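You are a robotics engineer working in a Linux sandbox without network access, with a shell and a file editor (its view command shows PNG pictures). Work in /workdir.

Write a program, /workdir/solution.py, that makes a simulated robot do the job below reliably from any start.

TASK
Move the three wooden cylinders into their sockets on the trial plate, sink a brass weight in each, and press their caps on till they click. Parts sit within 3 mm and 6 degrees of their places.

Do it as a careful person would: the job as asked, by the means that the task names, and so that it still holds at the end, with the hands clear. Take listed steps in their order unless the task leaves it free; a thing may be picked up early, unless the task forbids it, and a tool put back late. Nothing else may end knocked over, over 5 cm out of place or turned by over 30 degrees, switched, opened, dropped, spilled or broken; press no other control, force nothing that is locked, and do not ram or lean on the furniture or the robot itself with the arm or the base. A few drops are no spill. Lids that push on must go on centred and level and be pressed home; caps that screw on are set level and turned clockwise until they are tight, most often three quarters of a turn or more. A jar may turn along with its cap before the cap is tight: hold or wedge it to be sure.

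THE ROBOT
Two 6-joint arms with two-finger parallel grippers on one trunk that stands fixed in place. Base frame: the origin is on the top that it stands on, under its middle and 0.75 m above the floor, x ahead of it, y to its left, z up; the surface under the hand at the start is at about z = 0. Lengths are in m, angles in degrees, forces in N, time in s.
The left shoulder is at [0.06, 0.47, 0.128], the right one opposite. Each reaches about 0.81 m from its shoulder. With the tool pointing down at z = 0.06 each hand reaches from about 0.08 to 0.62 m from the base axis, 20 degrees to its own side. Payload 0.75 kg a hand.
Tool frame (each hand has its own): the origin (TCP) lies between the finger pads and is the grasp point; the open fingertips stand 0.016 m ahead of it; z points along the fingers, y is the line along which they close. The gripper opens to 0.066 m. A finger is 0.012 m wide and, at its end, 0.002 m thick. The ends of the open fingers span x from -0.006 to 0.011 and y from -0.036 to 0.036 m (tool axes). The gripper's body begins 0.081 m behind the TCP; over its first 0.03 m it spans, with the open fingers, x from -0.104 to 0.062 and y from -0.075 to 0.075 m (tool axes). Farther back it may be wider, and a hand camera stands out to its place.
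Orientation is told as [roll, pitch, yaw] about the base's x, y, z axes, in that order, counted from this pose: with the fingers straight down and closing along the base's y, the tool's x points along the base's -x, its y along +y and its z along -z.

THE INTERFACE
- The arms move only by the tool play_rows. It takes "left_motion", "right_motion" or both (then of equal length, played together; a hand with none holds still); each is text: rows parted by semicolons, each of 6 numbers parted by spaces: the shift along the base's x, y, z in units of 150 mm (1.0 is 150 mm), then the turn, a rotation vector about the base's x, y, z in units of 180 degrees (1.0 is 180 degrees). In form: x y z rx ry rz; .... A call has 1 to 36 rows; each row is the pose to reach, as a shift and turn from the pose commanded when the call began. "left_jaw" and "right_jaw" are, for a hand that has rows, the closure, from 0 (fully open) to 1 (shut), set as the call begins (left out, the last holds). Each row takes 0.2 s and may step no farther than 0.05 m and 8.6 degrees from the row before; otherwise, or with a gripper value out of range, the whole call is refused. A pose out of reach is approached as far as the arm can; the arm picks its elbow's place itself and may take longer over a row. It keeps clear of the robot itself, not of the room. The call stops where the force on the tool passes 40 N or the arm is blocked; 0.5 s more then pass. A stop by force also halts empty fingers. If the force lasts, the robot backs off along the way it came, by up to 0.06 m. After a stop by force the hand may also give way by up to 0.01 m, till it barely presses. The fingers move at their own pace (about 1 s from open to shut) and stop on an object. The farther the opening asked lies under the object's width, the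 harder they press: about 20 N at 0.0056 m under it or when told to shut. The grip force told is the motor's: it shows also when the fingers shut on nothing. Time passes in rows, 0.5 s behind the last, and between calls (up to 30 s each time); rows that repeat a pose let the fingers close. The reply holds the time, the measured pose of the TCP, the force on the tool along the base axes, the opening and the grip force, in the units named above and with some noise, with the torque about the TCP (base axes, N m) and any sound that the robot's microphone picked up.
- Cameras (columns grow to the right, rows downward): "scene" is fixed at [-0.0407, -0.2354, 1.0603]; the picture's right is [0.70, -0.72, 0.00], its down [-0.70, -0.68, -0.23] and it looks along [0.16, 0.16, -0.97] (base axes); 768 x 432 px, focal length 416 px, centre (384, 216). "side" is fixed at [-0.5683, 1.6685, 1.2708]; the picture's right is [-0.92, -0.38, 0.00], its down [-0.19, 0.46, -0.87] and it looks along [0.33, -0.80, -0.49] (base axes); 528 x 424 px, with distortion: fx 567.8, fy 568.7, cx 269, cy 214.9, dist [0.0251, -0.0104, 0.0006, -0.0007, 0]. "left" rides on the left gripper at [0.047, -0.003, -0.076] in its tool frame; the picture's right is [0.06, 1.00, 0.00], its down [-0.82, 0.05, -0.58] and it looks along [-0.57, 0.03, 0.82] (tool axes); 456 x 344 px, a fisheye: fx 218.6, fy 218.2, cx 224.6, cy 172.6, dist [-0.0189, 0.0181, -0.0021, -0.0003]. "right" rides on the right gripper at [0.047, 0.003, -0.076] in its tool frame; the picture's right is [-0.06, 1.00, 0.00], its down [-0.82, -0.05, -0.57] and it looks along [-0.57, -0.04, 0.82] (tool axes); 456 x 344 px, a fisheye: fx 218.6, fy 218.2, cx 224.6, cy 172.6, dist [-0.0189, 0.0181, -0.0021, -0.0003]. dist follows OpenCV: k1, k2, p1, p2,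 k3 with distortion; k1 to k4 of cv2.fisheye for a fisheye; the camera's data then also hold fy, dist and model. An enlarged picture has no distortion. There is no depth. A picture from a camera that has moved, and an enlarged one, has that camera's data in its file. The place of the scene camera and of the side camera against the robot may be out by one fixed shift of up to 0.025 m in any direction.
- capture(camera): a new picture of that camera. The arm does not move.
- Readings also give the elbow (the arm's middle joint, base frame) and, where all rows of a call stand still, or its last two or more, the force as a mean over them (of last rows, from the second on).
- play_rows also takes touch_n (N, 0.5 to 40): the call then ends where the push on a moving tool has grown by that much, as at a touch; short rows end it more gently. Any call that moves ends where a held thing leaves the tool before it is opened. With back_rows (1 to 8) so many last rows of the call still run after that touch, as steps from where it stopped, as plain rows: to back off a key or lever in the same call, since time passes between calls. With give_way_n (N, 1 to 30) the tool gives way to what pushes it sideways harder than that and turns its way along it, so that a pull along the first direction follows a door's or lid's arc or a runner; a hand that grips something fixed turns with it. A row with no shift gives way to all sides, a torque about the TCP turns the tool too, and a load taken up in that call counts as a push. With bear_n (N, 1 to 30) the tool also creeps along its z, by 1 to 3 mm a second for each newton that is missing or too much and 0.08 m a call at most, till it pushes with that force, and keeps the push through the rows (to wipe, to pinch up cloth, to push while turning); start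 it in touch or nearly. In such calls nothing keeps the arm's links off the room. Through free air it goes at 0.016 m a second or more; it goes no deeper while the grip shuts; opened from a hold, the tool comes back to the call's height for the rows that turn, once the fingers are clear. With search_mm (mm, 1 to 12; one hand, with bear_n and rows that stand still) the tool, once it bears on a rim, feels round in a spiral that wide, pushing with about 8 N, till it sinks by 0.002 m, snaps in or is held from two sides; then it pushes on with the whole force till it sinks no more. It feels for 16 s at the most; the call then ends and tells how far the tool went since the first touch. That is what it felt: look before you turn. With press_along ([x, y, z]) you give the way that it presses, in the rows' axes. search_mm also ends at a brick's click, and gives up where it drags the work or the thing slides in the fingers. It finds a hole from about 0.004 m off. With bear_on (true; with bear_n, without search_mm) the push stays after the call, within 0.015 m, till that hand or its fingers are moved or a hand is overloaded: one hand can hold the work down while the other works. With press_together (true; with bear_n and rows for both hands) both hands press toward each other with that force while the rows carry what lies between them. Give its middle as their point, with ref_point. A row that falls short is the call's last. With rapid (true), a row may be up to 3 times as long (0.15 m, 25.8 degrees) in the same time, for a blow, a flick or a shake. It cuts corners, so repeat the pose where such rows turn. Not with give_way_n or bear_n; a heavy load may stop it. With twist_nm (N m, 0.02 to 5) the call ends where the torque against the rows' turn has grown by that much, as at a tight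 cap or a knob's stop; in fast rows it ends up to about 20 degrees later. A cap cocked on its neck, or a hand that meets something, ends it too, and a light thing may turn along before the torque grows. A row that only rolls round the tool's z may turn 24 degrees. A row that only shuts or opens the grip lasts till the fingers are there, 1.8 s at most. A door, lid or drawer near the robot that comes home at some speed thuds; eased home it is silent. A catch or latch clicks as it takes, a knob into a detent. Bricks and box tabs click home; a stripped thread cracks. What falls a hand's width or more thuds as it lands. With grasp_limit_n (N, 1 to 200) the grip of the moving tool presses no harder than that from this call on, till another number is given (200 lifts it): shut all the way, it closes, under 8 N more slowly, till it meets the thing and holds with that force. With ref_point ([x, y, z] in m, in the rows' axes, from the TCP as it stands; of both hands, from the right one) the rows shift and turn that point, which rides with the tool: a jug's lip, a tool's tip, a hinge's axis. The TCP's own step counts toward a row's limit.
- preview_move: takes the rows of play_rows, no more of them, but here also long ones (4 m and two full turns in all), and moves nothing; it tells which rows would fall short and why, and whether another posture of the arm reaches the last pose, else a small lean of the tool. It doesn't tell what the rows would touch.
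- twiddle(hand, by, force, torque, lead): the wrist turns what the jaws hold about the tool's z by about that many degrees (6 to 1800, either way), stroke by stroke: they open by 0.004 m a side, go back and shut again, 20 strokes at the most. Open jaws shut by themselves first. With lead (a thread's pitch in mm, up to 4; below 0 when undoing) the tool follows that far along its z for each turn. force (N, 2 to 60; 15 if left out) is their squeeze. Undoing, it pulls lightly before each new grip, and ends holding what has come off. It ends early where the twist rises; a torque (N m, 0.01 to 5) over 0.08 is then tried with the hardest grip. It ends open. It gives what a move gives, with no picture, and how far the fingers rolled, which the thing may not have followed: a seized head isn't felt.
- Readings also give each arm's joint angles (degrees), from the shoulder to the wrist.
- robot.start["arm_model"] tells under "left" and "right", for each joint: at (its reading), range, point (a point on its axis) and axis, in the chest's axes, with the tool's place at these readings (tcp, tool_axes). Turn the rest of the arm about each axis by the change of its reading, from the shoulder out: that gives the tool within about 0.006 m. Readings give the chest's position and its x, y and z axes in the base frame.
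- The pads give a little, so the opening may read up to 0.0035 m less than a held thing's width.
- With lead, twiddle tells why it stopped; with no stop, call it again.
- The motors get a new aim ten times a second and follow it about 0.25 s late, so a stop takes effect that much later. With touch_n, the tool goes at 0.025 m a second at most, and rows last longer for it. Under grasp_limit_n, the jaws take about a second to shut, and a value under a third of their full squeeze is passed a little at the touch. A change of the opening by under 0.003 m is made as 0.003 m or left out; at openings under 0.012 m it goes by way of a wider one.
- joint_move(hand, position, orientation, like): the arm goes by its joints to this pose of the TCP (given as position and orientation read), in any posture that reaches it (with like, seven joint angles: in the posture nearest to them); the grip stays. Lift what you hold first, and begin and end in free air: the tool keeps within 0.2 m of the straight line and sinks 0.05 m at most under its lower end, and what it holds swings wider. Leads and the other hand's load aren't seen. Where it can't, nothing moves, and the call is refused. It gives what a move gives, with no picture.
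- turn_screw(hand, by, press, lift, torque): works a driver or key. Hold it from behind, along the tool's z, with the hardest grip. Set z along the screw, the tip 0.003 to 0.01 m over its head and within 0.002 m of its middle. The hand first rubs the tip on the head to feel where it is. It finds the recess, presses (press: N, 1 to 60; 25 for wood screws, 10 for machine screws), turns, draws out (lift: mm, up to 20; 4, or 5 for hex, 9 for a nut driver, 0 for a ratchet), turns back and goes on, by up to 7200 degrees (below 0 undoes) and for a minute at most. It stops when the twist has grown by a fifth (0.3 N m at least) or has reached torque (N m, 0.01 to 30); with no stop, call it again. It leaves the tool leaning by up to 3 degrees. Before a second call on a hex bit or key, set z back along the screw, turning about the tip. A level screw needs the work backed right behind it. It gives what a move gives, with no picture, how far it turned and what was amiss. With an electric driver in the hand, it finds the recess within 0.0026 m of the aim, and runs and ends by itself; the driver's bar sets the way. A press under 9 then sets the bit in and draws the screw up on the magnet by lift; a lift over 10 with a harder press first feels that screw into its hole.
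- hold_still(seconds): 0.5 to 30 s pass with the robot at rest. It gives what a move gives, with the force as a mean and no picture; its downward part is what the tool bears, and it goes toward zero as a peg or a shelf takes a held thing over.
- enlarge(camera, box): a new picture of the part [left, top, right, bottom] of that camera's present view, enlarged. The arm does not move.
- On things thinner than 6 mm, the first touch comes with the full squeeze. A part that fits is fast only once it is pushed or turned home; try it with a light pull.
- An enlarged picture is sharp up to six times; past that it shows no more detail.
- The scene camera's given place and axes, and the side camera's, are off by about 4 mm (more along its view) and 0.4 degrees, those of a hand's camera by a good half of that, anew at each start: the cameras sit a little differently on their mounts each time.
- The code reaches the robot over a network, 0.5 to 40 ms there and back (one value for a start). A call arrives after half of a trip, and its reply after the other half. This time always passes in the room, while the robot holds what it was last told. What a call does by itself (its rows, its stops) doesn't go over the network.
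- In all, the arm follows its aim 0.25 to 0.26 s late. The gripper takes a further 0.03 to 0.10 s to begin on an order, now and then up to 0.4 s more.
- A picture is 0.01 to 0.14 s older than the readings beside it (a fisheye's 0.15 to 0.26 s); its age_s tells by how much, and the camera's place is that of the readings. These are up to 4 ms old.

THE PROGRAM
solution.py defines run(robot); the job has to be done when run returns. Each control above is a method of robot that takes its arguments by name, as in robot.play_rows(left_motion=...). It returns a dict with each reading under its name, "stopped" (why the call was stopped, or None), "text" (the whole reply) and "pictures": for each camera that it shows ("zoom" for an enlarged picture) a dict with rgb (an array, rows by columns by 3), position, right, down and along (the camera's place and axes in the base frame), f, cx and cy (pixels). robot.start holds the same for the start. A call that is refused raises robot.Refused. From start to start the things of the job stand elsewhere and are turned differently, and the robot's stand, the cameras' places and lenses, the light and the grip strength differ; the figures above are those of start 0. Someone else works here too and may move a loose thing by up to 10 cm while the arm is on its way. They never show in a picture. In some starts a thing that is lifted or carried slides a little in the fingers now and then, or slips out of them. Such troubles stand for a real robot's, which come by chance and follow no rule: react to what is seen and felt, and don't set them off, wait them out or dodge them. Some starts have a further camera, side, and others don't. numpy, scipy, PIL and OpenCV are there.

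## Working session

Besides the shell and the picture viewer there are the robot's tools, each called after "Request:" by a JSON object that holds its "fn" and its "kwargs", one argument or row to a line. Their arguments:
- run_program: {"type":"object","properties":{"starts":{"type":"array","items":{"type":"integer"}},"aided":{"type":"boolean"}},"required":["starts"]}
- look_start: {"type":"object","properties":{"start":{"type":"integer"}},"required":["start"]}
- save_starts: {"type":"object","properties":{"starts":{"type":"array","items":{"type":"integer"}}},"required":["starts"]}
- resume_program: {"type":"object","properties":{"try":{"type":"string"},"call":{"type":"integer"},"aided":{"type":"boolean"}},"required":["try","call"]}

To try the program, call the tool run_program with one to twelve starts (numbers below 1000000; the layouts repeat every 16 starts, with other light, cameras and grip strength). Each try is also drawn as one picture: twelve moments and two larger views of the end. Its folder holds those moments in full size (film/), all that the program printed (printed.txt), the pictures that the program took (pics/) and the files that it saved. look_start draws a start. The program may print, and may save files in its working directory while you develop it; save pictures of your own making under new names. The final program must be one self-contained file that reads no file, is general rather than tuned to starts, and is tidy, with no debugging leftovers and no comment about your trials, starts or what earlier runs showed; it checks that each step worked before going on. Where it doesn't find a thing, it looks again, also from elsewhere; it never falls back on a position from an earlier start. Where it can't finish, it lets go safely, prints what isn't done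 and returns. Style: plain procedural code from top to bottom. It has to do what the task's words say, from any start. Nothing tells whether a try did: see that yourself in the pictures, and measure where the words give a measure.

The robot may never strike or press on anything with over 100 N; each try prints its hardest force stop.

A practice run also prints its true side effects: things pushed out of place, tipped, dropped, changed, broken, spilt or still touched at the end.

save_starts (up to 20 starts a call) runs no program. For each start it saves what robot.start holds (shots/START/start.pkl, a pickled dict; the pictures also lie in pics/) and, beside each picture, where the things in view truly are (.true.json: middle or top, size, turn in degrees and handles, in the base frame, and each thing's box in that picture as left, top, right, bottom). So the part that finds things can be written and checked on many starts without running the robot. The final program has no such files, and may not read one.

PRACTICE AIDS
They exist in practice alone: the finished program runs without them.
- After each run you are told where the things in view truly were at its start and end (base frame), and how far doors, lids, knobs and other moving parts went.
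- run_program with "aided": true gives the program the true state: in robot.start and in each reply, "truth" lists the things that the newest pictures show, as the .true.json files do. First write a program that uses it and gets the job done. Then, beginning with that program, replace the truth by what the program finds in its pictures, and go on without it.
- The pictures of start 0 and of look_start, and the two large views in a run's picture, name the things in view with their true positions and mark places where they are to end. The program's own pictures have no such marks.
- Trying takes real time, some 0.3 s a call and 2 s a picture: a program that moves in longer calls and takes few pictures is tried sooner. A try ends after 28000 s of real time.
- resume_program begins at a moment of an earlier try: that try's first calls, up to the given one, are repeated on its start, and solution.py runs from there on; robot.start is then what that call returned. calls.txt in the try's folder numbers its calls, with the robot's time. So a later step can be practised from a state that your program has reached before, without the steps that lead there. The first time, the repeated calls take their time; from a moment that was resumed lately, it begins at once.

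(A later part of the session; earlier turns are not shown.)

```bash
cd /workdir && cat src/10_head.py src/20_models.py src/80_job.py
```

```text
"""Cylinder trial: tubes into their sockets, a weight into each, then the caps.

The scene camera maps the table. The arms are soft and read some degrees off, so
every grasp and every fit is steered by the hand's camera: models of the plate,
the parts and the fingers are fitted to the edges in its pictures.
Lengths are in metres and angles in radians unless a name says otherwise.
"""
import time
from contextlib import suppress
from itertools import combinations, product

import cv2
import numpy as np
from scipy.interpolate import BSpline
from scipy.spatial import ConvexHull
from scipy.spatial.transform import Rotation

MM = 0.001
DEG = np.pi / 180
UP = np.array([0.0, 0.0, 1.0])
HANDS = ("left", "right")

# The parts, each from large to small.
SIZES = ("large", "medium", "small")
RADIUS = {"tube": (0.026, 0.022, 0.018), "weight": (0.0151, 0.0119, 0.0089), "cap": (0.0265, 0.0225, 0.0185)}
HEIGHT = {"tube": (0.18, 0.15, 0.12), "weight": (0.051,) * 3, "cap": (0.032,) * 3}
NECK_STEP, NECK_HEIGHT = 0.003, 0.014
BORE_PLAY, BORE_DEPTH = 0.0008, 0.0377
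CHAMFER, CAP_WALL = 0.001, 0.003

# The plate, with its origin under the middle socket and y toward the red one.
PLATE_BACK, PLATE_FRONT, PLATE_HALF, PLATE_TOP = -0.055, 0.0497, 0.1498, 0.008
SOCKET_PITCH, SOCKET_PLAY, SOCKET_WALL, SOCKET_TOP, SOCKET_CHAMFER = 0.095, 0.001, 0.0054, 0.0278, 0.0015
SOCKET_COLOURS = ("red", "yellow", "blue")

# A finger's sections in tool axes: x from, x to, y from, y to (beyond half the opening), z.
FINGER_TIP = (-0.00164, 0.00815, 0.0, 0.00217, 0.016)
FINGER_ROOT = (-0.0268, 0.02255, 0.0069, 0.0326, -0.055)


# ---------------------------------------------------------------- geometry

def unit(v):
    return v / np.maximum(np.linalg.norm(v, axis=-1, keepdims=True), 1e-12)


def turn(vector):
    return Rotation.from_rotvec(vector).as_matrix()


def turn_vector(matrix):
    return Rotation.from_matrix(matrix).as_rotvec()


def swing(a, b):
    """The shortest rotation that takes direction a to direction b."""
    axis = np.cross(a, b)
    return turn(unit(axis) * np.arctan2(np.linalg.norm(axis), a @ b))


def about(axis, angle):
    """The rotation about the base's axis "x", "y" or "z", for one angle or an array of them."""
    k, i, j = np.roll([0, 1, 2], -"xyz".index(axis))
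    rot = np.zeros((*np.shape(angle), 3, 3))
    rot[..., k, k] = 1
    rot[..., i, i] = rot[..., j, j] = np.cos(angle)
    rot[..., j, i], rot[..., i, j] = np.sin(angle), -np.sin(angle)
    return rot


def pose(at, rot=np.eye(3)):
    matrix = np.zeros((*np.shape(at)[:-1], 4, 4))
    matrix[..., :3, :3], matrix[..., :3, 3], matrix[..., 3, 3] = rot, at, 1
    return matrix


def raised(frame, height):
    return pose(frame[:3, 3] + np.multiply.outer(height, UP), frame[:3, :3])


def carry(frame, points):
    return points @ frame[:3, :3].T + frame[:3, 3]


def nudge(frame, step):
    """A pose shifted by step[:3] and turned about its own origin by step[3:]."""
    return pose(frame[:3, 3] + step[:3], turn(step[3:]) @ frame[:3, :3])


def gap(frame, goal):
    """The step that nudges frame onto goal."""
    return np.r_[goal[:3, 3] - frame[:3, 3], turn_vector(goal[:3, :3] @ frame[:3, :3].T)]


def ramp(x, zero, one):
    return np.clip((x - zero) / (one - zero), 0, 1)


# ---------------------------------------------------------------- models of the things

# Every face of a model, with the material that it shows.
FACES = {"table": "grey", "wood": "wood", "shoulder": "wood", "rim": "wood", "bore": "wood",
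         "brass": "brass", "crown": "brass", "skirt": "grey", "lid": "grey", "hollow": "grey", "paper": "grey",
         "plate": "black", "finger": "black", "knuckle": "black", "red": "red", "yellow": "yellow", "blue": "blue"}
CHAMFERED = ("rim", "crown", "lid")
FILM = 1e-5
SHADE_OF_GRIPPER = 0.17


def ring(face, inner, outer, low, high, y=0.0):
    return {"face": face, "inner": inner, "outer": outer, "low": low, "high": high, "centre": np.array([0, y, 0])}


def block(face, first, second):
    """The solid between two rectangles, each given as x from, x to, y from, y to, z."""
    corners = np.array([(x, y, z) for x0, x1, y0, y1, z in (first, second)
                        for x, y in ((x0, y0), (x1, y0), (x1, y1), (x0, y1))])
    return {"face": face, "corners": corners, "planes": np.unique(ConvexHull(corners).equations.round(9), axis=0)}


def make_part(kind, size, frame):
    r, h = RADIUS[kind][size], HEIGHT[kind][size]
    if kind == "tube":
        bore, neck, shoulder, floor = RADIUS["weight"][size] + BORE_PLAY, r - NECK_STEP, h - NECK_HEIGHT, h - BORE_DEPTH
        solids = [ring("wood", 0, r - CHAMFER, 0, CHAMFER), ring("wood", bore, r, CHAMFER, shoulder),
                  ring("shoulder", neck, r, shoulder, shoulder + FILM), ring("wood", bore, neck, shoulder, h - CHAMFER),
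                  ring("rim", bore + CHAMFER, neck - CHAMFER, h, h + FILM),
                  ring("bore", bore - FILM, bore + CHAMFER, floor, h), ring("bore", 0, bore, floor - MM, floor)]
    elif kind == "weight":
        solids = [ring("brass", 0, r - CHAMFER, 0, h), ring("brass", 0, r, CHAMFER, h - CHAMFER),
                  ring("crown", 0, r - CHAMFER, h, h + FILM)]
    else:
        hollow, roof = r - CAP_WALL, h - CAP_WALL
        solids = [ring("skirt", 0, r - CHAMFER, roof, h), ring("skirt", hollow, r, 0, h - CHAMFER),
                  ring("lid", 0, r - CHAMFER, h, h + FILM), ring("lid", hollow, r, -FILM, 0),
                  ring("hollow", hollow - FILM, hollow, 0, roof), ring("hollow", 0, hollow, roof - FILM, roof)]
    return {"kind": kind, "size": size, "radius": r, "height": h, "pose": frame, "solids": solids}


def make_plate(frame):
    outline = (PLATE_BACK, PLATE_FRONT, -PLATE_HALF, PLATE_HALF)
    solids = [block("plate", (*outline, 0), (*outline, PLATE_TOP))]
    for size, colour in enumerate(SOCKET_COLOURS):
        inner, y = RADIUS["tube"][size] + SOCKET_PLAY, (1 - size) * SOCKET_PITCH
        lip = SOCKET_TOP - SOCKET_CHAMFER
        solids += [ring(colour, inner, inner + SOCKET_WALL, PLATE_TOP, lip, y),
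                   ring(colour, inner + SOCKET_CHAMFER, inner + SOCKET_WALL, lip, SOCKET_TOP, y)]
    return {"kind": "plate", "pose": frame, "solids": solids}


def make_fingers(frame, opening):
    solids = []
    for side in (-1, 1):
        sections = [(x0, x1, side * (opening / 2 + y0), side * (opening / 2 + y1), z) for x0, x1, y0, y1, z in
                    (FINGER_TIP, FINGER_ROOT, (0.0, 0.03, 0.005, 0.036, -0.04), (-0.06, 0.032, 0.005, 0.036, -0.08))]
        solids += [block("finger", *sections[:2]), block("knuckle", *sections[2:])]
    return {"kind": "fingers", "pose": frame, "solids": solids, "in_hand": True}


def make_post(foot, head, radius):
    axis = np.subtract(head, foot)
    height = np.linalg.norm(axis)
    return {"kind": "post", "radius": radius, "height": height, "pose": pose(foot, swing(UP, unit(axis + 1e-9))),
            "solids": [ring("knuckle", 0, radius, 0, height)]}


def hit(solid, eye, rays):
    """How far each ray runs from the eye until it meets the solid (all in the solid's axes)."""
    with np.errstate(divide="ignore", invalid="ignore"):
        if "planes" in solid:
            slope = solid["planes"][:, :3] @ rays.T
            run = -(solid["planes"] @ np.r_[eye, 1])[:, None] / slope
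            enter, leave = np.where(slope < 0, run, -np.inf).max(0), np.where(slope > 0, run, np.inf).min(0)
        else:
            eye = eye - solid["centre"]
            flat = rays[:, 0] ** 2 + rays[:, 1] ** 2
            nearest = -(rays[:, :2] @ eye[:2]) / flat
            miss = eye[:2] @ eye[:2] - nearest ** 2 * flat
            outer, inner = (np.sqrt((solid[key] ** 2 - miss) / flat) for key in ("outer", "inner"))
            low, high = ((solid[key] - eye[2]) / rays[:, 2] for key in ("low", "high"))
            enter = np.maximum(nearest - outer, np.minimum(low, high))
            leave = np.minimum(nearest + outer, np.maximum(low, high))
            enter = np.where(abs(enter - nearest) < inner, nearest + inner, enter)
        return np.where((enter < leave) & (enter > 0), enter, np.inf)


def cast(things, eye, rays):
    """For each ray, the distance to what it meets first, and that thing's number and face."""
    depth, owner, face = np.full(len(rays), 9.0), np.full(len(rays), -1), np.full(len(rays), "table", "U8")
    for number, thing in enumerate(things):
        rot = thing["pose"][:3, :3]
        local_eye, local_rays = (eye - thing["pose"][:3, 3]) @ rot, rays @ rot
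        near = np.arange(len(rays))
        if "radius" in thing:
            middle = UP * thing["height"] / 2 - local_eye
            reach = thing["radius"] ** 2 + thing["height"] ** 2 / 4
            near = near[middle @ middle - (local_rays @ middle) ** 2 < 1.01 * reach]
        for solid in thing["solids"]:
            run = hit(solid, local_eye, local_rays[near])
            first = run < depth[near]
            depth[near[first]], owner[near[first]], face[near[first]] = run[first], number, solid["face"]
    return depth, owner, face


def contour(solid, eye, spacing):
    """Points and tangents along every curve of a solid that may show as an edge."""
    lines, curves = [], []
    if "planes" in solid:
        c = solid["corners"]
        for i in range(4):
            lines += [(c[i], c[(i + 1) % 4]), (c[i + 4], c[(i + 1) % 4 + 4]), (c[i], c[i + 4])]
    else:
        centre, levels = solid["centre"], {round(solid["low"], 4), round(solid["high"], 4)}
        for radius in {solid["inner"], solid["outer"]} - {0}:
            for z in levels:
                count = int(np.clip(2 * np.pi * radius / spacing / np.linalg.norm(centre + z * UP - eye), 12, 90))
                a = np.arange(count) * 2 * np.pi / count
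                curves.append((centre + np.c_[radius * np.cos(a), radius * np.sin(a), np.full(count, z)],
                               np.c_[-np.sin(a), np.cos(a), np.zeros(count)]))
        x, y = (eye - centre)[:2]
        if np.hypot(x, y) > solid["outer"]:
            for a in np.arctan2(y, x) + np.array([-1, 1]) * np.arccos(solid["outer"] / np.hypot(x, y)):
                foot = centre + solid["outer"] * np.array([np.cos(a), np.sin(a), 0])
                lines.append((foot + solid["low"] * UP, foot + solid["high"] * UP))
    for a, b in lines:
        count = int(min(np.linalg.norm(unit(a - eye) - unit(b - eye)) / spacing, 40))
        share = (np.arange(count)[:, None] + 0.5) * np.linalg.norm(a - eye)
        share /= share + (np.arange(count, 0, -1)[:, None] - 0.5) * np.linalg.norm(b - eye)
        curves.append((a + share * (b - a), np.tile(unit(b - a), (count, 1))))
    return curves


def expected_edges(things, wanted, eye, spacing):
    """The visible edges of the wanted things, as points with normals that lead off the face."""
    points, tangents, owner, face = [], [], [], []
    for number in wanted:
        frame = things[number]["pose"]
        for solid in things[number]["solids"]:
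            if solid["face"] not in ("bore", "hollow", "knuckle"):
                for p, t in contour(solid, (eye - frame[:3, 3]) @ frame[:3, :3], spacing):
                    points.append(carry(frame, p))
                    tangents.append(t @ frame[:3, :3].T)
                    owner += [number] * len(p)
                    face += [solid["face"]] * len(p)
    points, owner, face = np.vstack(points), np.array(owner), np.array(face)
    normals = unit(np.cross(np.vstack(tangents), points - eye))
    rays = unit(np.vstack([points - 1e-4 * normals, points + 1e-4 * normals]) - eye)
    depth, met, met_face = (a.reshape(2, -1) for a in cast(things, eye, rays))
    on = (met == owner) & (met_face == face)
    beyond = np.where(on[0], met_face[1], met_face[0])
    keep = (on[0] != on[1]) & (np.where(on[0], depth[1], depth[0]) > np.linalg.norm(points - eye, axis=1) - MM)
    keep &= ~(np.isin(beyond, (*CHAMFERED, "shoulder", "knuckle")) & (met[0] == met[1]))
    keep &= ~(np.isin(face, ("brass", "skirt")) & (beyond == "finger"))
    keep &= ~(np.isin(face, ("plate", "finger")) & ~np.isin(beyond, ("table", "paper")))
    edges = {"point": points, "normal": np.where(on[0, :, None], normals, -normals), "owner": owner, "face": face,
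             "beyond": beyond, "shaded": np.linalg.norm(points - eye, axis=1) < SHADE_OF_GRIPPER}
    return some(edges, keep)


def some(edges, rows):
    return {key: value[rows] for key, value in edges.items()}


# ---------------------------------------------------------------- handling the parts

TIP = np.array([0.003, 0.0, 0.016])
HIGH_HOVER, LOW_HOVER = 0.011, 0.005
PUSH_STEP, HARDEST_PUSH = 5, 28


def pick_up(job, arm, part, grip):
    """Take a part in this grip and lift it."""
    name = name_of(part["kind"], part["size"])
    seated = at_seat(job, part)
    _, spin = best_hold(arm["hand"], part, part["pose"], grip, obstacles_round(job, arm["hand"], part, seated), seated)
    lift = lift_of(part, part["pose"], grip, seated)
    set_opening(arm, wide_opening(part))
    travel(job, arm, raised(holding_tool(part["pose"], grip, spin), lift))
    heights, height = [lift - HEADROOM + HIGH_HOVER + (TIP - PAD)[2], 0], None
    for attempt in range(8):
        look(job, arm)
        if part["seen"]["support"] < (SURE if height is None else 0.4):
            raise RuntimeError(f"the {name} is not where it was")
        part["pose"] = part["seen"]["pose"]
        goal = holding_tool(part["pose"], grip, spin)
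        off = gap(true_tool(arm), raised(goal, height or 0))
        note(f"  pick off {(off / np.repeat([MM, DEG], 3)).round(1)}")  #DEV
        if height is None or max(np.hypot(*off[:2]), abs(off[2])) < (3 + attempt / 2) * MM:
            if not heights:
                break
            height = heights.pop(0)
        settle(arm, raised(goal, height), 3 * MM)
    else:
        raise RuntimeError(f"the hand does not get to the {name}")
    trim(arm, PAD, carry(goal, PAD), 0.7 * MM)
    grip = np.linalg.inv(true_tool(arm)) @ part["pose"]
    set_opening(arm, 0)
    note(f"  opening {arm['opening']} for {2 * part['radius']}")  #DEV
    if not -0.004 < arm["opening"] - 2 * part["radius"] < 0.002:
        raise RuntimeError(f"the fingers have not closed on the {name}")
    arm.update(held=part, grip=grip, source=None if seated else part["pose"], clicked=False)
    move(arm, raised(true_tool(arm), lift), CALM)
    look(job, arm)


def sight_seat(job, arm, detail):
    """Look again, and give the place of the held part's seat as seen."""
    part = arm["held"]
    host = host_of(job, part)
    mouth = seat_place(part, host) + MOUTH[part["kind"]] * UP
    look(job, arm, surround(mouth, part["radius"] + 0.014, -0.015, 0.06) if detail else None)
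    if host["seen"]["support"] < 0.4:
        raise RuntimeError(f"the seat of the {name_of(part['kind'], part['size'])} does not show")
    return seat_place(part, host["seen"])


def hover(job, arm, spin, place, height):
    """Hold the part upright with its foot this high over its seat's place, and give that place as last seen."""
    for attempt in range(6):
        settle(arm, holding_tool(pose(place + height * UP), arm["grip"], spin), 2.5 * MM)
        trim(arm, arm["grip"][:3, 3], place, 1.5 * MM)
        place = sight_seat(job, arm, True)
        held = true_tool(arm) @ arm["grip"]
        off, lean = held[:3, 3] - place - height * UP, np.hypot(*held[:2, 2])
        note(f"  hover {height * 1e3:.0f} off {(off * 1e3).round(1)} lean {lean / DEG:.1f}")  #DEV
        if arm["clicked"] or max(np.hypot(*off[:2]) / (3 * MM), abs(off[2]) / (4 * MM), lean / (2 * DEG)) < 1 + attempt / 8:
            return place
    raise RuntimeError(f"the {arm['hand']} hand does not come to rest over its place")


def enter(job, arm, spin, place):
    """Bring the held part's foot through the mouth of its seat, and give the seat's place as last seen."""
    kind = arm["held"]["kind"]
    for aside in (np.zeros(3), np.zeros(3), *(1.5 * MM * circle(4))):
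        place = hover(job, arm, spin, place, MOUTH[kind] + LOW_HOVER)
        foot = arm["grip"][:3, 3]
        trim(arm, foot, place + aside, 0.5 * MM)
        entered = lower(arm, (carry(true_tool(arm), foot) - place)[2] - MOUTH[kind] + 4 * MM)
        note(f"  lower {entered} {((carry(true_tool(arm), foot) - place - MOUTH[kind] * UP) * 1e3).round(1)}")  #DEV
        if entered or arm["clicked"]:
            return place
    raise RuntimeError(f"the {name_of(kind, arm['held']['size'])} does not go into its seat")


def press(arm, local, place):
    """Push a point, given in tool axes, down over a place, harder step by step and one step past the cap's click."""
    lowest = carry(true_tool(arm), local)[2] - 8 * MM
    for _ in range(8):
        clicked = arm["clicked"]
        give = -PUSH_STEP * joint_slopes(arm, pose(local))[2] / JOINT_STIFFNESS
        step_joints(arm, give + 0.7 * wrist_change(arm, local, place)[0], 2)
        note(f"  push {arm['push']}: {((carry(true_tool(arm), local) - place) * 1e3).round(1)} lead {(lead(arm) / DEG).round(1)}")  #DEV
        if clicked or arm["push"] > HARDEST_PUSH or carry(true_tool(arm), local)[2] < lowest:
            break


def carry_over(job, arm, frame, seated):
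    """Carry the held part to a height over the pose frame, and give the spin that the hand has there."""
    hand, part = arm["hand"], arm["held"]
    _, spin = best_hold(hand, part, frame, arm["grip"], obstacles_round(job, hand, part, seated), seated)
    travel(job, arm, raised(holding_tool(frame, arm["grip"], spin), lift_of(part, frame, arm["grip"], seated)))
    return spin


def put_on_table(job, arm, frame):
    """Bring the held part to rest on the table at the pose frame."""
    spin = carry_over(job, arm, frame, False)
    for height in (HEADROOM, HIGH_HOVER, LOW_HOVER):
        look(job, arm)
        settle(arm, raised(holding_tool(frame, arm["grip"], spin), height), 4 * MM)
    lower(arm, LOW_HOVER + 0.015)


def put_in_seat(job, arm):
    """Bring the held part into its seat: a tube to the bottom, a weight as far as the fingers go, a cap till it clicks."""
    part, kind = arm["held"], arm["held"]["kind"]
    spin = carry_over(job, arm, pose(seat_place(part, host_of(job, part))), True)
    place = hover(job, arm, spin, sight_seat(job, arm, False), GATE[kind] + HIGH_HOVER)
    place = enter(job, arm, spin, place)
    foot = arm["grip"][:3, 3]
    under_fingers = (TIP - foot) @ arm["grip"][:3, 2] - 3 * MM
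    height = max(MOUTH[kind] - under_fingers, 0) if kind == "weight" else 2 * MM
    move(arm, holding_tool(pose(place + height * UP), arm["grip"], spin), GENTLE, True)
    trim(arm, foot, place, 2 * MM)
    note(f"  down {((carry(true_tool(arm), foot) - place) * 1e3).round(1)} for {height * 1e3:.0f}")  #DEV
    if kind != "weight":
        lower(arm, 0.012)
    if kind == "cap":
        press(arm, foot, place)


def set_down(job, arm, relay):
    """Leave the held part on the table at the pose relay, or without one in its seat."""
    if relay is None:
        put_in_seat(job, arm)
    else:
        put_on_table(job, arm, relay)
    step_joints(arm, -lead(arm), 2)
    let_go(job, arm, arm["held"])


def press_from_above(arm, cap):
    """Press a cap that lies on its cylinder with the shut fingertips."""
    start, top = true_tool(arm), carry(cap["seen"]["pose"], cap["height"] * UP)
    set_opening(arm, 0)
    settle(arm, pose(top + 0.012 * UP - start[:3, :3] @ TIP, start[:3, :3]), 3 * MM)
    trim(arm, TIP, top, 1 * MM)
    lower(arm, 0.02)
    press(arm, TIP, top)
    step_joints(arm, -lead(arm), 2)
    move(arm, start, CALM)


def resting_pose(job, part):
    """The pose that a part is expected to come to when it is let go."""
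    if at_seat(job, part):
        return pose(seat_place(part, host_of(job, part)))
    rot = part["pose"][:3, :3]
    axis = unit(rot[:, 2] * ([1, 1, 0] if is_lying(part["pose"]) else UP))
    middle = middle_of(part) * [1, 1, 0] + UP * (part["radius"] if is_lying(part["pose"]) else part["height"] / 2)
    middle[2] += PLATE_TOP * (off_plate(job["plate"], middle) < 0)
    return pose(middle - axis * part["height"] / 2, swing(rot[:, 2], axis) @ rot)


def find_perched(job, view, camera, part):
    """The fit of a part that has come to rest on the rim of its seat, or None."""
    seat, others = seat_place(part, host_of(job, part)), all_but(job, part["kind"], part["size"])
    trials = [dict(part, pose=pose(seat + aside + (GATE[part["kind"]] - depth) * UP))
              for aside in (0, *(0.008 * circle(6))) for depth in (0, 0.012)]
    for trial in trials:
        fit([view], camera, [trial, *others], {0: spread(4, 4, 5, 1)}, REACHES)
    best = max(trials, key=lambda trial: trial["support"] * (trial["shown"] > 30))
    note(f"  perched {best['support']:.2f} {((best['pose'][:3, 3] - seat) * 1e3).round(1)}")  #DEV
    return best if best["support"] > 0.7 else None


def let_go(job, arm, part):
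    """Open the fingers, rise, and see whether the part is home or rests under the hand; else it counts as lost."""
    if arm["held"]:
        part["pose"] = resting_pose(job, dict(part, pose=true_tool(arm) @ arm["grip"]))
    arm["held"], seated = None, at_seat(job, part)
    set_opening(arm, wide_opening(part))
    top = middle_of(part) + UP * (part["radius"] if is_lying(part["pose"]) else part["height"] / 2)
    move(arm, raised(true_tool(arm), max(top[2] + HEADROOM - carry(true_tool(arm), TIP)[2], 0)), CALM)
    detail = surround(top, 0.04, -0.04, 0.01) if seated else None
    view = look(job, arm, detail)
    if seated and part["kind"] == "cap" and not arm["clicked"] and is_home(job, part, 5 * MM):
        press_from_above(arm, part)
        set_opening(arm, wide_opening(part))
        look(job, arm, detail)
    note(f"  left: seated {seated} support {part['seen']['support']:.2f} home {is_home(job, part, 3 * MM)} clicked {arm['clicked']}")  #DEV
    if is_home(job, part, 3 * MM):
        part.update(placed=True, clicked=arm["clicked"], pose=resting_pose(job, part))
        return
    camera = true_tool(arm) @ arm["mount"]
    if seated:
        found = find_perched(job, view, camera, part)
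    elif (part["kind"], part["size"]) in job["lost"] or part["seen"]["support"] < 0.7:
        found = identify(job, view, camera, part["kind"], [part["size"]], middle_of(part) * [1, 1, 0])
    else:
        found = part["seen"]
    if found:
        part["pose"] = found["pose"]
    else:
        forget(job, part)
        look_round(job, arm)


def is_home(job, part, near):
    """Whether the last look showed the part this near to its seat."""
    off = part["seen"]["pose"][:3, 3] - seat_place(part, host_of(job, part)["seen"])
    return part["seen"]["support"] > SURE and np.linalg.norm(off) < near


def recover(job, arm, part):
    """After a trouble with a part: put it back if it is still held, and get the hand clear of it."""
    if arm["held"] and arm["opening"] > part["radius"] and not arm["clicked"]:
        move(arm, raised(true_tool(arm), HEADROOM), CALM)
        set_down(job, arm, arm["source"])
    elif part is find_part(job, part["kind"], part["size"]):
        let_go(job, arm, part)


def carry_next(job, kind):
    """Move one loose part of this kind, the easiest to get at, to its seat or to where it can get there from."""
    if not unplaced(job, kind):
        return
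    survey(job)
    search(job, [kind])
    ways = [choose_way(job, part) for part in job["parts"] if part["kind"] == kind and "placed" not in part]
    if not ways:
        raise RuntimeError(f"the {name_of(*missing_parts(job, [kind])[0])} is nowhere to be seen")
    way = max(ways, key=lambda way: way["merit"] - 2 * MM * way["part"]["size"])
    part = way["part"]
    note(f"== {name_of(kind, part['size'])} {way['hand']} tilt {np.arctan2(-way['grip'][0, 2], -way['grip'][2, 2]) / DEG:.0f} room {way['room'] * 1e3:.0f} from {middle_of(part).round(3)} {way['pose'][:3, 2].round(1)} relay {None if way['relay'] is None else (way['relay'][:3, 3].round(3), way['relay'][:3, 2].round(1))}")  #DEV
    if way["room"] < LEAST_ROOM:
        raise RuntimeError(f"the {name_of(kind, part['size'])} is out of reach")
    arm = use_arm(job, way["hand"])
    job["busy"], part["pose"] = (arm, part), way["pose"]
    pick_up(job, arm, part, way["grip"])
    survey(job)
    set_down(job, arm, way["relay"])
    job["busy"] = None


# ---------------------------------------------------------------- the job

MOST_TROUBLES = 16


def unplaced(job, kind):
    return [size for size in range(3) if "placed" not in (find_part(job, kind, size) or {})]


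def persist(job, step, *arguments):
    """Do a step of the job; after a trouble, clear that up and begin the step anew."""
    while True:
        try:
            if job["busy"]:
                recover(job, *job["busy"])
                job["busy"] = None
            return step(job, *arguments)
        except (RuntimeError, job["robot"].Refused) as trouble:
            print(f"Trouble: {trouble}")
            note(f"TROUBLE {trouble}")  #DEV
            job["troubles"] += 1
            if job["troubles"] > MOST_TROUBLES:
                raise


def clear_hand(job, arm):
    """Park an arm; what it still holds is first lowered until it rests, and let go."""
    if arm["held"]:
        while lower(arm, 0.02):
            pass
        step_joints(arm, -lead(arm), 2)
        let_go(job, arm, arm["held"])
    park(job, arm)


def report(job):
    undone = [f"the {name_of(kind, size)} is not in its place" for kind in RADIUS for size in unplaced(job, kind)]
    undone += [f"the {name_of('cap', part['size'])} has not clicked" for part in job["parts"]
               if part["kind"] == "cap" and "placed" in part and not part["clicked"]]
    print("Not done: " + "; ".join(undone) if undone else "All three cylinders are in their sockets, weighted and capped.")


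def run(robot):
    arms = {hand: make_arm(robot, hand) for hand in HANDS}
    job = {"robot": robot, "arms": arms, "parts": [], "lost": set(), "busy": None, "troubles": 0}
    with suppress(RuntimeError, robot.Refused):
        for hand in HANDS:
            persist(job, withdraw, hand)
        persist(job, map_table)
        for hand in HANDS:
            persist(job, get_bearings, hand)
        persist(job, search, RADIUS)
        note_map(job)  #DEV
        for kind in RADIUS:
            while unplaced(job, kind):
                persist(job, carry_next, kind)
    job["busy"] = None
    for arm in arms.values() if "plate" in job else ():
        with suppress(RuntimeError, robot.Refused):
            persist(job, clear_hand, arm)
    report(job)
```

Request:
{"fn": "run_program", "kwargs": {
  "starts": [0,3,15,6,2,4,7,8],
  "aided": true
}}

```text
start 0: the program ran to its end; ended at 693 s after 696 calls; force stops 0; side effects: none; picture: runs/015_start0/film.png
truly, at the start (base frame, m): tall wooden cylinder middle [0.129, -0.349, 0.09], turned -64.0 degrees; large brass weight middle [0.103, -0.072, 0.026], turned -41.0 degrees; medium wooden cylinder middle [0.32, 0.143, 0.075], turned 144.0 degrees; medium brass weight middle [0.21, -0.238, 0.026], turned -126.0 degrees; short wooden cylinder middle [0.134, 0.33, 0.06], turned 67.0 degrees; small brass weight middle [0.1, -0.142, 0.026], turned -132.0 degrees; large cylinder cap middle [0.242, -0.342, 0.016], turned 7.0 degrees; medium cylinder cap middle [0.092, 0.046, 0.016], turned -11.0 degrees; small cylinder cap middle [0.268, -0.228, 0.016], turned 144.0 degrees; leaflet middle [0.503, 0.034, 0.133], turned -91.0 degrees; sticky notes middle [0.545, -0.52, 0.005], turned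 -102.0 degrees
truly, at the end (base frame, m): tall wooden cylinder middle [0.214, 0.075, 0.098], turned -164.0 degrees; large brass weight middle [0.214, 0.074, 0.176], turned 54.0 degrees; medium wooden cylinder middle [0.215, -0.021, 0.083], turned 123.0 degrees; medium brass weight middle [0.215, -0.02, 0.146], turned -82.0 degrees; short wooden cylinder middle [0.215, -0.115, 0.068], turned -129.0 degrees; small brass weight middle [0.214, -0.115, 0.116], turned -141.0 degrees; large cylinder cap middle [0.214, 0.075, 0.19], turned 26.0 degrees; medium cylinder cap middle [0.215, -0.021, 0.16], turned 35.0 degrees; small cylinder cap middle [0.215, -0.115, 0.13], turned 162.0 degrees; notebook middle [0.505, 0.48, 0.007], turned -84.0 degrees; sticky notes middle [0.545, -0.52, 0.005], turned -102.0 degrees
Trouble: the medium cylinder does not go into its seat
Trouble: stopped in row 6 (right hand): the held thing left the tool; the commanded pose is now the measured one
Trouble: stopped in row 6 (right hand): the held thing left the tool; the commanded pose is now the measured one
All three cylinders are in their sockets, weighted and capped.
[696 693s] END real 897 cpu 49

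start 3: the program ran to its end; ended at 718 s after 638 calls; force stops 0; side effects: none; picture: runs/015_start3/film.png
truly, at the start (base frame, m): tall wooden cylinder middle [0.323, -0.375, 0.09], turned 158.0 degrees; large brass weight middle [0.201, 0.29, 0.026], turned 10.0 degrees; medium wooden cylinder middle [0.409, -0.071, 0.075], turned 19.0 degrees; medium brass weight middle [0.425, -0.202, 0.026], turned -148.0 degrees; short wooden cylinder middle [0.426, 0.283, 0.06], turned 92.0 degrees; small brass weight middle [0.435, -0.158, 0.026], turned 21.0 degrees; large cylinder cap middle [0.108, -0.281, 0.016], turned -22.0 degrees; medium cylinder cap middle [0.341, 0.253, 0.016], turned 145.0 degrees; small cylinder cap middle [0.19, -0.347, 0.016], turned 79.0 degrees; notebook middle [0.605, 0.48, 0.007], turned -84.0 degrees; leaflet middle [0.567, -0.1, 0.133], turned -88.0 degrees; oil can middle [0.645, 0.721, 0.093], turned -75.0 degrees
truly, at the end (base frame, m): tall wooden cylinder middle [0.314, 0.075, 0.098], turned -121.0 degrees; medium wooden cylinder middle [0.316, -0.019, 0.083], turned 30.0 degrees; medium brass weight middle [0.316, -0.02, 0.146], turned -143.0 degrees; short wooden cylinder middle [0.316, -0.114, 0.068], turned 8.0 degrees; small brass weight middle [0.315, -0.115, 0.116], turned 63.0 degrees; large cylinder cap middle [0.314, 0.075, 0.19], turned -4.0 degrees; medium cylinder cap middle [0.316, -0.019, 0.16], turned 128.0 degrees; small cylinder cap middle [0.216, -0.434, 0.016], turned 77.0 degrees
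Trouble: stopped in row 6 (left hand): the held thing left the tool; the commanded pose is now the measured one
Trouble: stopped in row 6 (right hand): the held thing left the tool; the commanded pose is now the measured one
Trouble: the small cap is not where it was
Trouble: the small cap is out of reach
Trouble: the small cap is out of reach
Trouble: the small cap is out of reach
Trouble: the small cap is out of reach
Trouble: the small cap is out of reach
Trouble: the small cap is out of reach
Trouble: the small cap is out of reach
Trouble: the small cap is out of reach
Trouble: the small cap is out of reach
Trouble: the small cap is out of reach
Trouble: the small cap is out of reach
Trouble: the small cap is out of reach
Trouble: the small cap is out of reach
Trouble: the small cap is out of reach
Not done: the small cap is not in its place
[638 718s] END real 1027 cpu 210

start 15: the program ran to its end; ended at 987 s after 931 calls; force stops 0; side effects: none; picture: runs/015_start15/film.png
truly, at the start (base frame, m): tall wooden cylinder middle [0.191, -0.326, 0.09], turned -75.0 degrees; large brass weight middle [0.24, 0.026, 0.026], turned 24.0 degrees; medium wooden cylinder middle [0.2, -0.091, 0.075], turned -47.0 degrees; medium brass weight middle [0.226, -0.444, 0.026], turned -161.0 degrees; short wooden cylinder middle [0.169, 0.264, 0.06], turned 102.0 degrees; small brass weight middle [0.28, -0.296, 0.026], turned 148.0 degrees; large cylinder cap middle [0.161, -0.238, 0.016], turned 174.0 degrees; medium cylinder cap middle [0.08, 0.249, 0.016], turned -120.0 degrees; small cylinder cap middle [0.082, -0.259, 0.016], turned -51.0 degrees; notebook middle [0.405, 0.48, 0.007], turned -84.0 degrees; oil can middle [0.445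, 0.72, 0.093], turned -75.0 degrees; leaflet middle [0.39, -0.011, 0.133], turned -94.0 degrees; sticky notes middle [0.445, -0.52, 0.005], turned -102.0 degrees
truly, at the end (base frame, m): tall wooden cylinder middle [0.115, 0.076, 0.098], turned -120.0 degrees; large brass weight middle [0.115, 0.076, 0.176], turned 14.0 degrees; medium wooden cylinder middle [0.115, -0.019, 0.083], turned -23.0 degrees; medium brass weight middle [0.115, -0.019, 0.146], turned -61.0 degrees; short wooden cylinder middle [0.115, -0.115, 0.068], turned 24.0 degrees; small brass weight middle [0.115, -0.115, 0.116], turned 150.0 degrees; large cylinder cap middle [0.276, 0.143, 0.016], turned 170.0 degrees; medium cylinder cap middle [0.115, -0.019, 0.16], turned -118.0 degrees; small cylinder cap middle [0.082, -0.259, 0.016], turned -51.0 degrees; notebook middle [0.405, 0.48, 0.007], turned -84.0 degrees; sticky notes middle [0.445, -0.52, 0.005], turned -102.0 degrees; oil can middle [0.445, 0.72, 0.093], turned -75.0 degrees
Trouble: the seat of the large cap does not show
Trouble: the seat of the large cap does not show
Trouble: the seat of the large cap does not show
Trouble: the seat of the large cap does not show
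Trouble: the seat of the large cap does not show
Trouble: the seat of the large cap does not show
Trouble: the seat of the large cap does not show
Trouble: the seat of the large cap does not show
Trouble: the seat of the large cap does not show
Trouble: the seat of the large cap does not show
Trouble: the seat of the large cap does not show
Trouble: the seat of the large cap does not show
Trouble: the seat of the large cap does not show
Trouble: the seat of the large cap does not show
Trouble: the seat of the large cap does not show
Trouble: the seat of the large cap does not show
Trouble: the seat of the large cap does not show
Not done: the large cap is not in its place; the small cap is not in its place
[931 987s] END real 1321 cpu 71

start 6: the program ran to its end; ended at 604 s after 589 calls; force stops 0; side effects: none; picture: runs/015_start6/film.png
truly, at the start (base frame, m): tall wooden cylinder middle [0.132, -0.021, 0.09], turned -130.0 degrees; large brass weight middle [0.418, 0.042, 0.026], turned 149.0 degrees; medium wooden cylinder middle [0.405, 0.167, 0.075], turned 179.0 degrees; medium brass weight middle [0.158, -0.306, 0.026], turned -130.0 degrees; short wooden cylinder middle [0.068, 0.121, 0.06], turned 158.0 degrees; small brass weight middle [0.337, -0.218, 0.026], turned -109.0 degrees; large cylinder cap middle [0.438, -0.171, 0.016], turned -25.0 degrees; medium cylinder cap middle [0.287, 0.341, 0.016], turned -135.0 degrees; small cylinder cap middle [0.342, -0.482, 0.016], turned -36.0 degrees; leaflet middle [0.6, -0.005, 0.133], turned -91.0 degrees
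truly, at the end (base frame, m): tall wooden cylinder middle [0.316, 0.074, 0.098], turned -104.0 degrees; large brass weight middle [0.315, 0.074, 0.176], turned -149.0 degrees; medium wooden cylinder middle [0.315, -0.02, 0.083], turned 135.0 degrees; medium brass weight middle [0.315, -0.02, 0.146], turned 160.0 degrees; short wooden cylinder middle [0.316, -0.114, 0.068], turned 122.0 degrees; small brass weight middle [0.316, -0.114, 0.116], turned -104.0 degrees; large cylinder cap middle [0.316, 0.074, 0.19], turned 37.0 degrees; medium cylinder cap middle [0.315, -0.02, 0.16], turned -167.0 degrees; small cylinder cap middle [0.316, -0.114, 0.13], turned 2.0 degrees
Trouble: stopped in row 6 (right hand): the held thing left the tool; the commanded pose is now the measured one
Trouble: stopped in row 6 (right hand): the held thing left the tool; the commanded pose is now the measured one
Trouble: stopped in row 6 (right hand): the held thing left the tool; the commanded pose is now the measured one
Trouble: the small cap is not where it was
All three cylinders are in their sockets, weighted and capped.
[589 604s] END real 754 cpu 41

start 2: the program ran to its end; ended at 487 s after 483 calls; force stops 0; side effects: none; picture: runs/015_start2/film.png
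truly, at the start (base frame, m): tall wooden cylinder middle [0.189, -0.136, 0.09], turned 24.0 degrees; large brass weight middle [0.405, 0.346, 0.026], turned -65.0 degrees; medium wooden cylinder middle [0.05, 0.189, 0.075], turned 143.0 degrees; medium brass weight middle [0.01, -0.325, 0.026], turned 33.0 degrees; short wooden cylinder middle [0.163, 0.298, 0.06], turned -142.0 degrees; small brass weight middle [0.326, -0.365, 0.026], turned -106.0 degrees; large cylinder cap middle [0.132, -0.003, 0.016], turned -21.0 degrees; medium cylinder cap middle [0.314, 0.271, 0.016], turned -92.0 degrees; small cylinder cap middle [0.322, -0.239, 0.016], turned -178.0 degrees; leaflet middle [0.486, -0.014, 0.133], turned -96.0 degrees
truly, at the end (base frame, m): tall wooden cylinder middle [0.265, 0.124, 0.098], turned 51.0 degrees; large brass weight middle [0.264, 0.125, 0.176], turned -115.0 degrees; medium wooden cylinder middle [0.264, 0.03, 0.083], turned 170.0 degrees; medium brass weight middle [0.264, 0.031, 0.146], turned 115.0 degrees; short wooden cylinder middle [0.266, -0.066, 0.068], turned -142.0 degrees; small brass weight middle [0.266, -0.065, 0.116], turned -62.0 degrees; large cylinder cap middle [0.265, 0.124, 0.19], turned 42.0 degrees; medium cylinder cap middle [0.264, 0.03, 0.16], turned -119.0 degrees; small cylinder cap middle [0.266, -0.066, 0.13], turned -167.0 degrees; notebook middle [0.555, 0.53, 0.007], turned -84.0 degrees; sticky notes middle [0.595, -0.47, 0.005], turned -102.0 degrees
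Trouble: the large weight is not where it was
All three cylinders are in their sockets, weighted and capped.
[483 487s] END real 640 cpu 35

start 4: the program ran to its end; ended at 530 s after 521 calls; force stops 0; side effects: none; picture: runs/015_start4/film.png
truly, at the start (base frame, m): tall wooden cylinder middle [0.219, -0.16, 0.09], turned -123.0 degrees; large brass weight middle [0.336, 0.271, 0.026], turned -46.0 degrees; medium wooden cylinder middle [0.379, 0.19, 0.075], turned 84.0 degrees; medium brass weight middle [0.475, -0.363, 0.026], turned 104.0 degrees; short wooden cylinder middle [0.482, 0.193, 0.06], turned 178.0 degrees; small brass weight middle [0.37, -0.244, 0.026], turned -167.0 degrees; large cylinder cap middle [0.196, 0.056, 0.016], turned 69.0 degrees; medium cylinder cap middle [0.108, 0.074, 0.016], turned -43.0 degrees; small cylinder cap middle [0.385, -0.487, 0.016], turned 75.0 degrees; leaflet middle [0.584, -0.096, 0.133], turned -87.0 degrees
truly, at the end (base frame, m): tall wooden cylinder middle [0.315, 0.074, 0.098], turned -82.0 degrees; large brass weight middle [0.315, 0.075, 0.176], turned -67.0 degrees; medium wooden cylinder middle [0.315, -0.021, 0.083], turned 64.0 degrees; medium brass weight middle [0.316, -0.02, 0.146], turned 97.0 degrees; short wooden cylinder middle [0.316, -0.115, 0.068], turned 133.0 degrees; small brass weight middle [0.315, -0.114, 0.116], turned -156.0 degrees; large cylinder cap middle [0.315, 0.074, 0.19], turned 157.0 degrees; medium cylinder cap middle [0.315, -0.021, 0.16], turned -136.0 degrees; small cylinder cap middle [0.316, -0.115, 0.13], turned 135.0 degrees
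All three cylinders are in their sockets, weighted and capped.
[521 530s] END real 691 cpu 37

start 7: the program ran to its end; ended at 553 s after 539 calls; force stops 0; side effects: none; picture: runs/015_start7/film.png
truly, at the start (base frame, m): tall wooden cylinder middle [0.325, -0.448, 0.09], turned 11.0 degrees; large brass weight middle [0.24, 0.168, 0.026], turned -110.0 degrees; medium wooden cylinder middle [0.423, 0.215, 0.075], turned 23.0 degrees; medium brass weight middle [0.148, 0.035, 0.026], turned -24.0 degrees; short wooden cylinder middle [0.172, 0.341, 0.06], turned 49.0 degrees; small brass weight middle [0.279, -0.319, 0.026], turned -107.0 degrees; large cylinder cap middle [0.338, -0.335, 0.016], turned 169.0 degrees; medium cylinder cap middle [0.451, 0.024, 0.016], turned -67.0 degrees; small cylinder cap middle [0.153, -0.266, 0.016], turned -180.0 degrees; leaflet middle [0.596, -0.027, 0.133], turned -90.0 degrees
truly, at the end (base frame, m): tall wooden cylinder middle [0.315, 0.074, 0.098], turned 97.0 degrees; large brass weight middle [0.316, 0.074, 0.176], turned -57.0 degrees; medium wooden cylinder middle [0.316, -0.02, 0.083], turned -5.0 degrees; medium brass weight middle [0.316, -0.021, 0.146], turned -15.0 degrees; short wooden cylinder middle [0.315, -0.114, 0.068], turned 21.0 degrees; small brass weight middle [0.315, -0.114, 0.116], turned -48.0 degrees; large cylinder cap middle [0.315, 0.074, 0.19], turned -123.0 degrees; medium cylinder cap middle [0.316, -0.02, 0.16], turned -58.0 degrees; small cylinder cap middle [0.315, -0.114, 0.13], turned 147.0 degrees
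All three cylinders are in their sockets, weighted and capped.
[539 552s] END real 704 cpu 43

start 8: the program ran to its end; ended at 679 s after 644 calls; force stops 0; side effects: none; picture: runs/015_start8/film.png
truly, at the start (base frame, m): tall wooden cylinder middle [0.378, -0.023, 0.09], turned -143.0 degrees; large brass weight middle [0.457, 0.314, 0.026], turned -101.0 degrees; medium wooden cylinder middle [0.302, 0.305, 0.075], turned 93.0 degrees; medium brass weight middle [0.389, -0.199, 0.026], turned -79.0 degrees; short wooden cylinder middle [0.166, 0.315, 0.06], turned 20.0 degrees; small brass weight middle [0.332, -0.199, 0.026], turned -155.0 degrees; large cylinder cap middle [0.285, -0.373, 0.016], turned -150.0 degrees; medium cylinder cap middle [0.175, 0.14, 0.016], turned -82.0 degrees; small cylinder cap middle [0.092, -0.296, 0.016], turned -173.0 degrees; leaflet middle [0.556, 0.011, 0.133], turned -90.0 degrees; notebook middle [0.555, 0.53, 0.007], turned -84.0 degrees
truly, at the end (base frame, m): tall wooden cylinder middle [0.265, 0.125, 0.098], turned -92.0 degrees; large brass weight middle [0.266, 0.125, 0.176], turned -137.0 degrees; medium wooden cylinder middle [0.266, 0.029, 0.083], turned 63.0 degrees; medium brass weight middle [0.265, 0.029, 0.146], turned -51.0 degrees; short wooden cylinder middle [0.266, -0.064, 0.068], turned 168.0 degrees; small brass weight middle [0.266, -0.064, 0.116], turned -119.0 degrees; large cylinder cap middle [0.265, 0.125, 0.19], turned -49.0 degrees; medium cylinder cap middle [0.266, 0.029, 0.16], turned 14.0 degrees; small cylinder cap middle [0.266, -0.064, 0.13], turned 53.0 degrees; notebook middle [0.555, 0.53, 0.007], turned -84.0 degrees
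Trouble: stopped in row 7 (left hand): the held thing left the tool; the commanded pose is now the measured one
Trouble: stopped in row 7 (right hand): the held thing left the tool; the commanded pose is now the measured one
All three cylinders are in their sockets, weighted and capped.
[644 680s] END real 859 cpu 59
```

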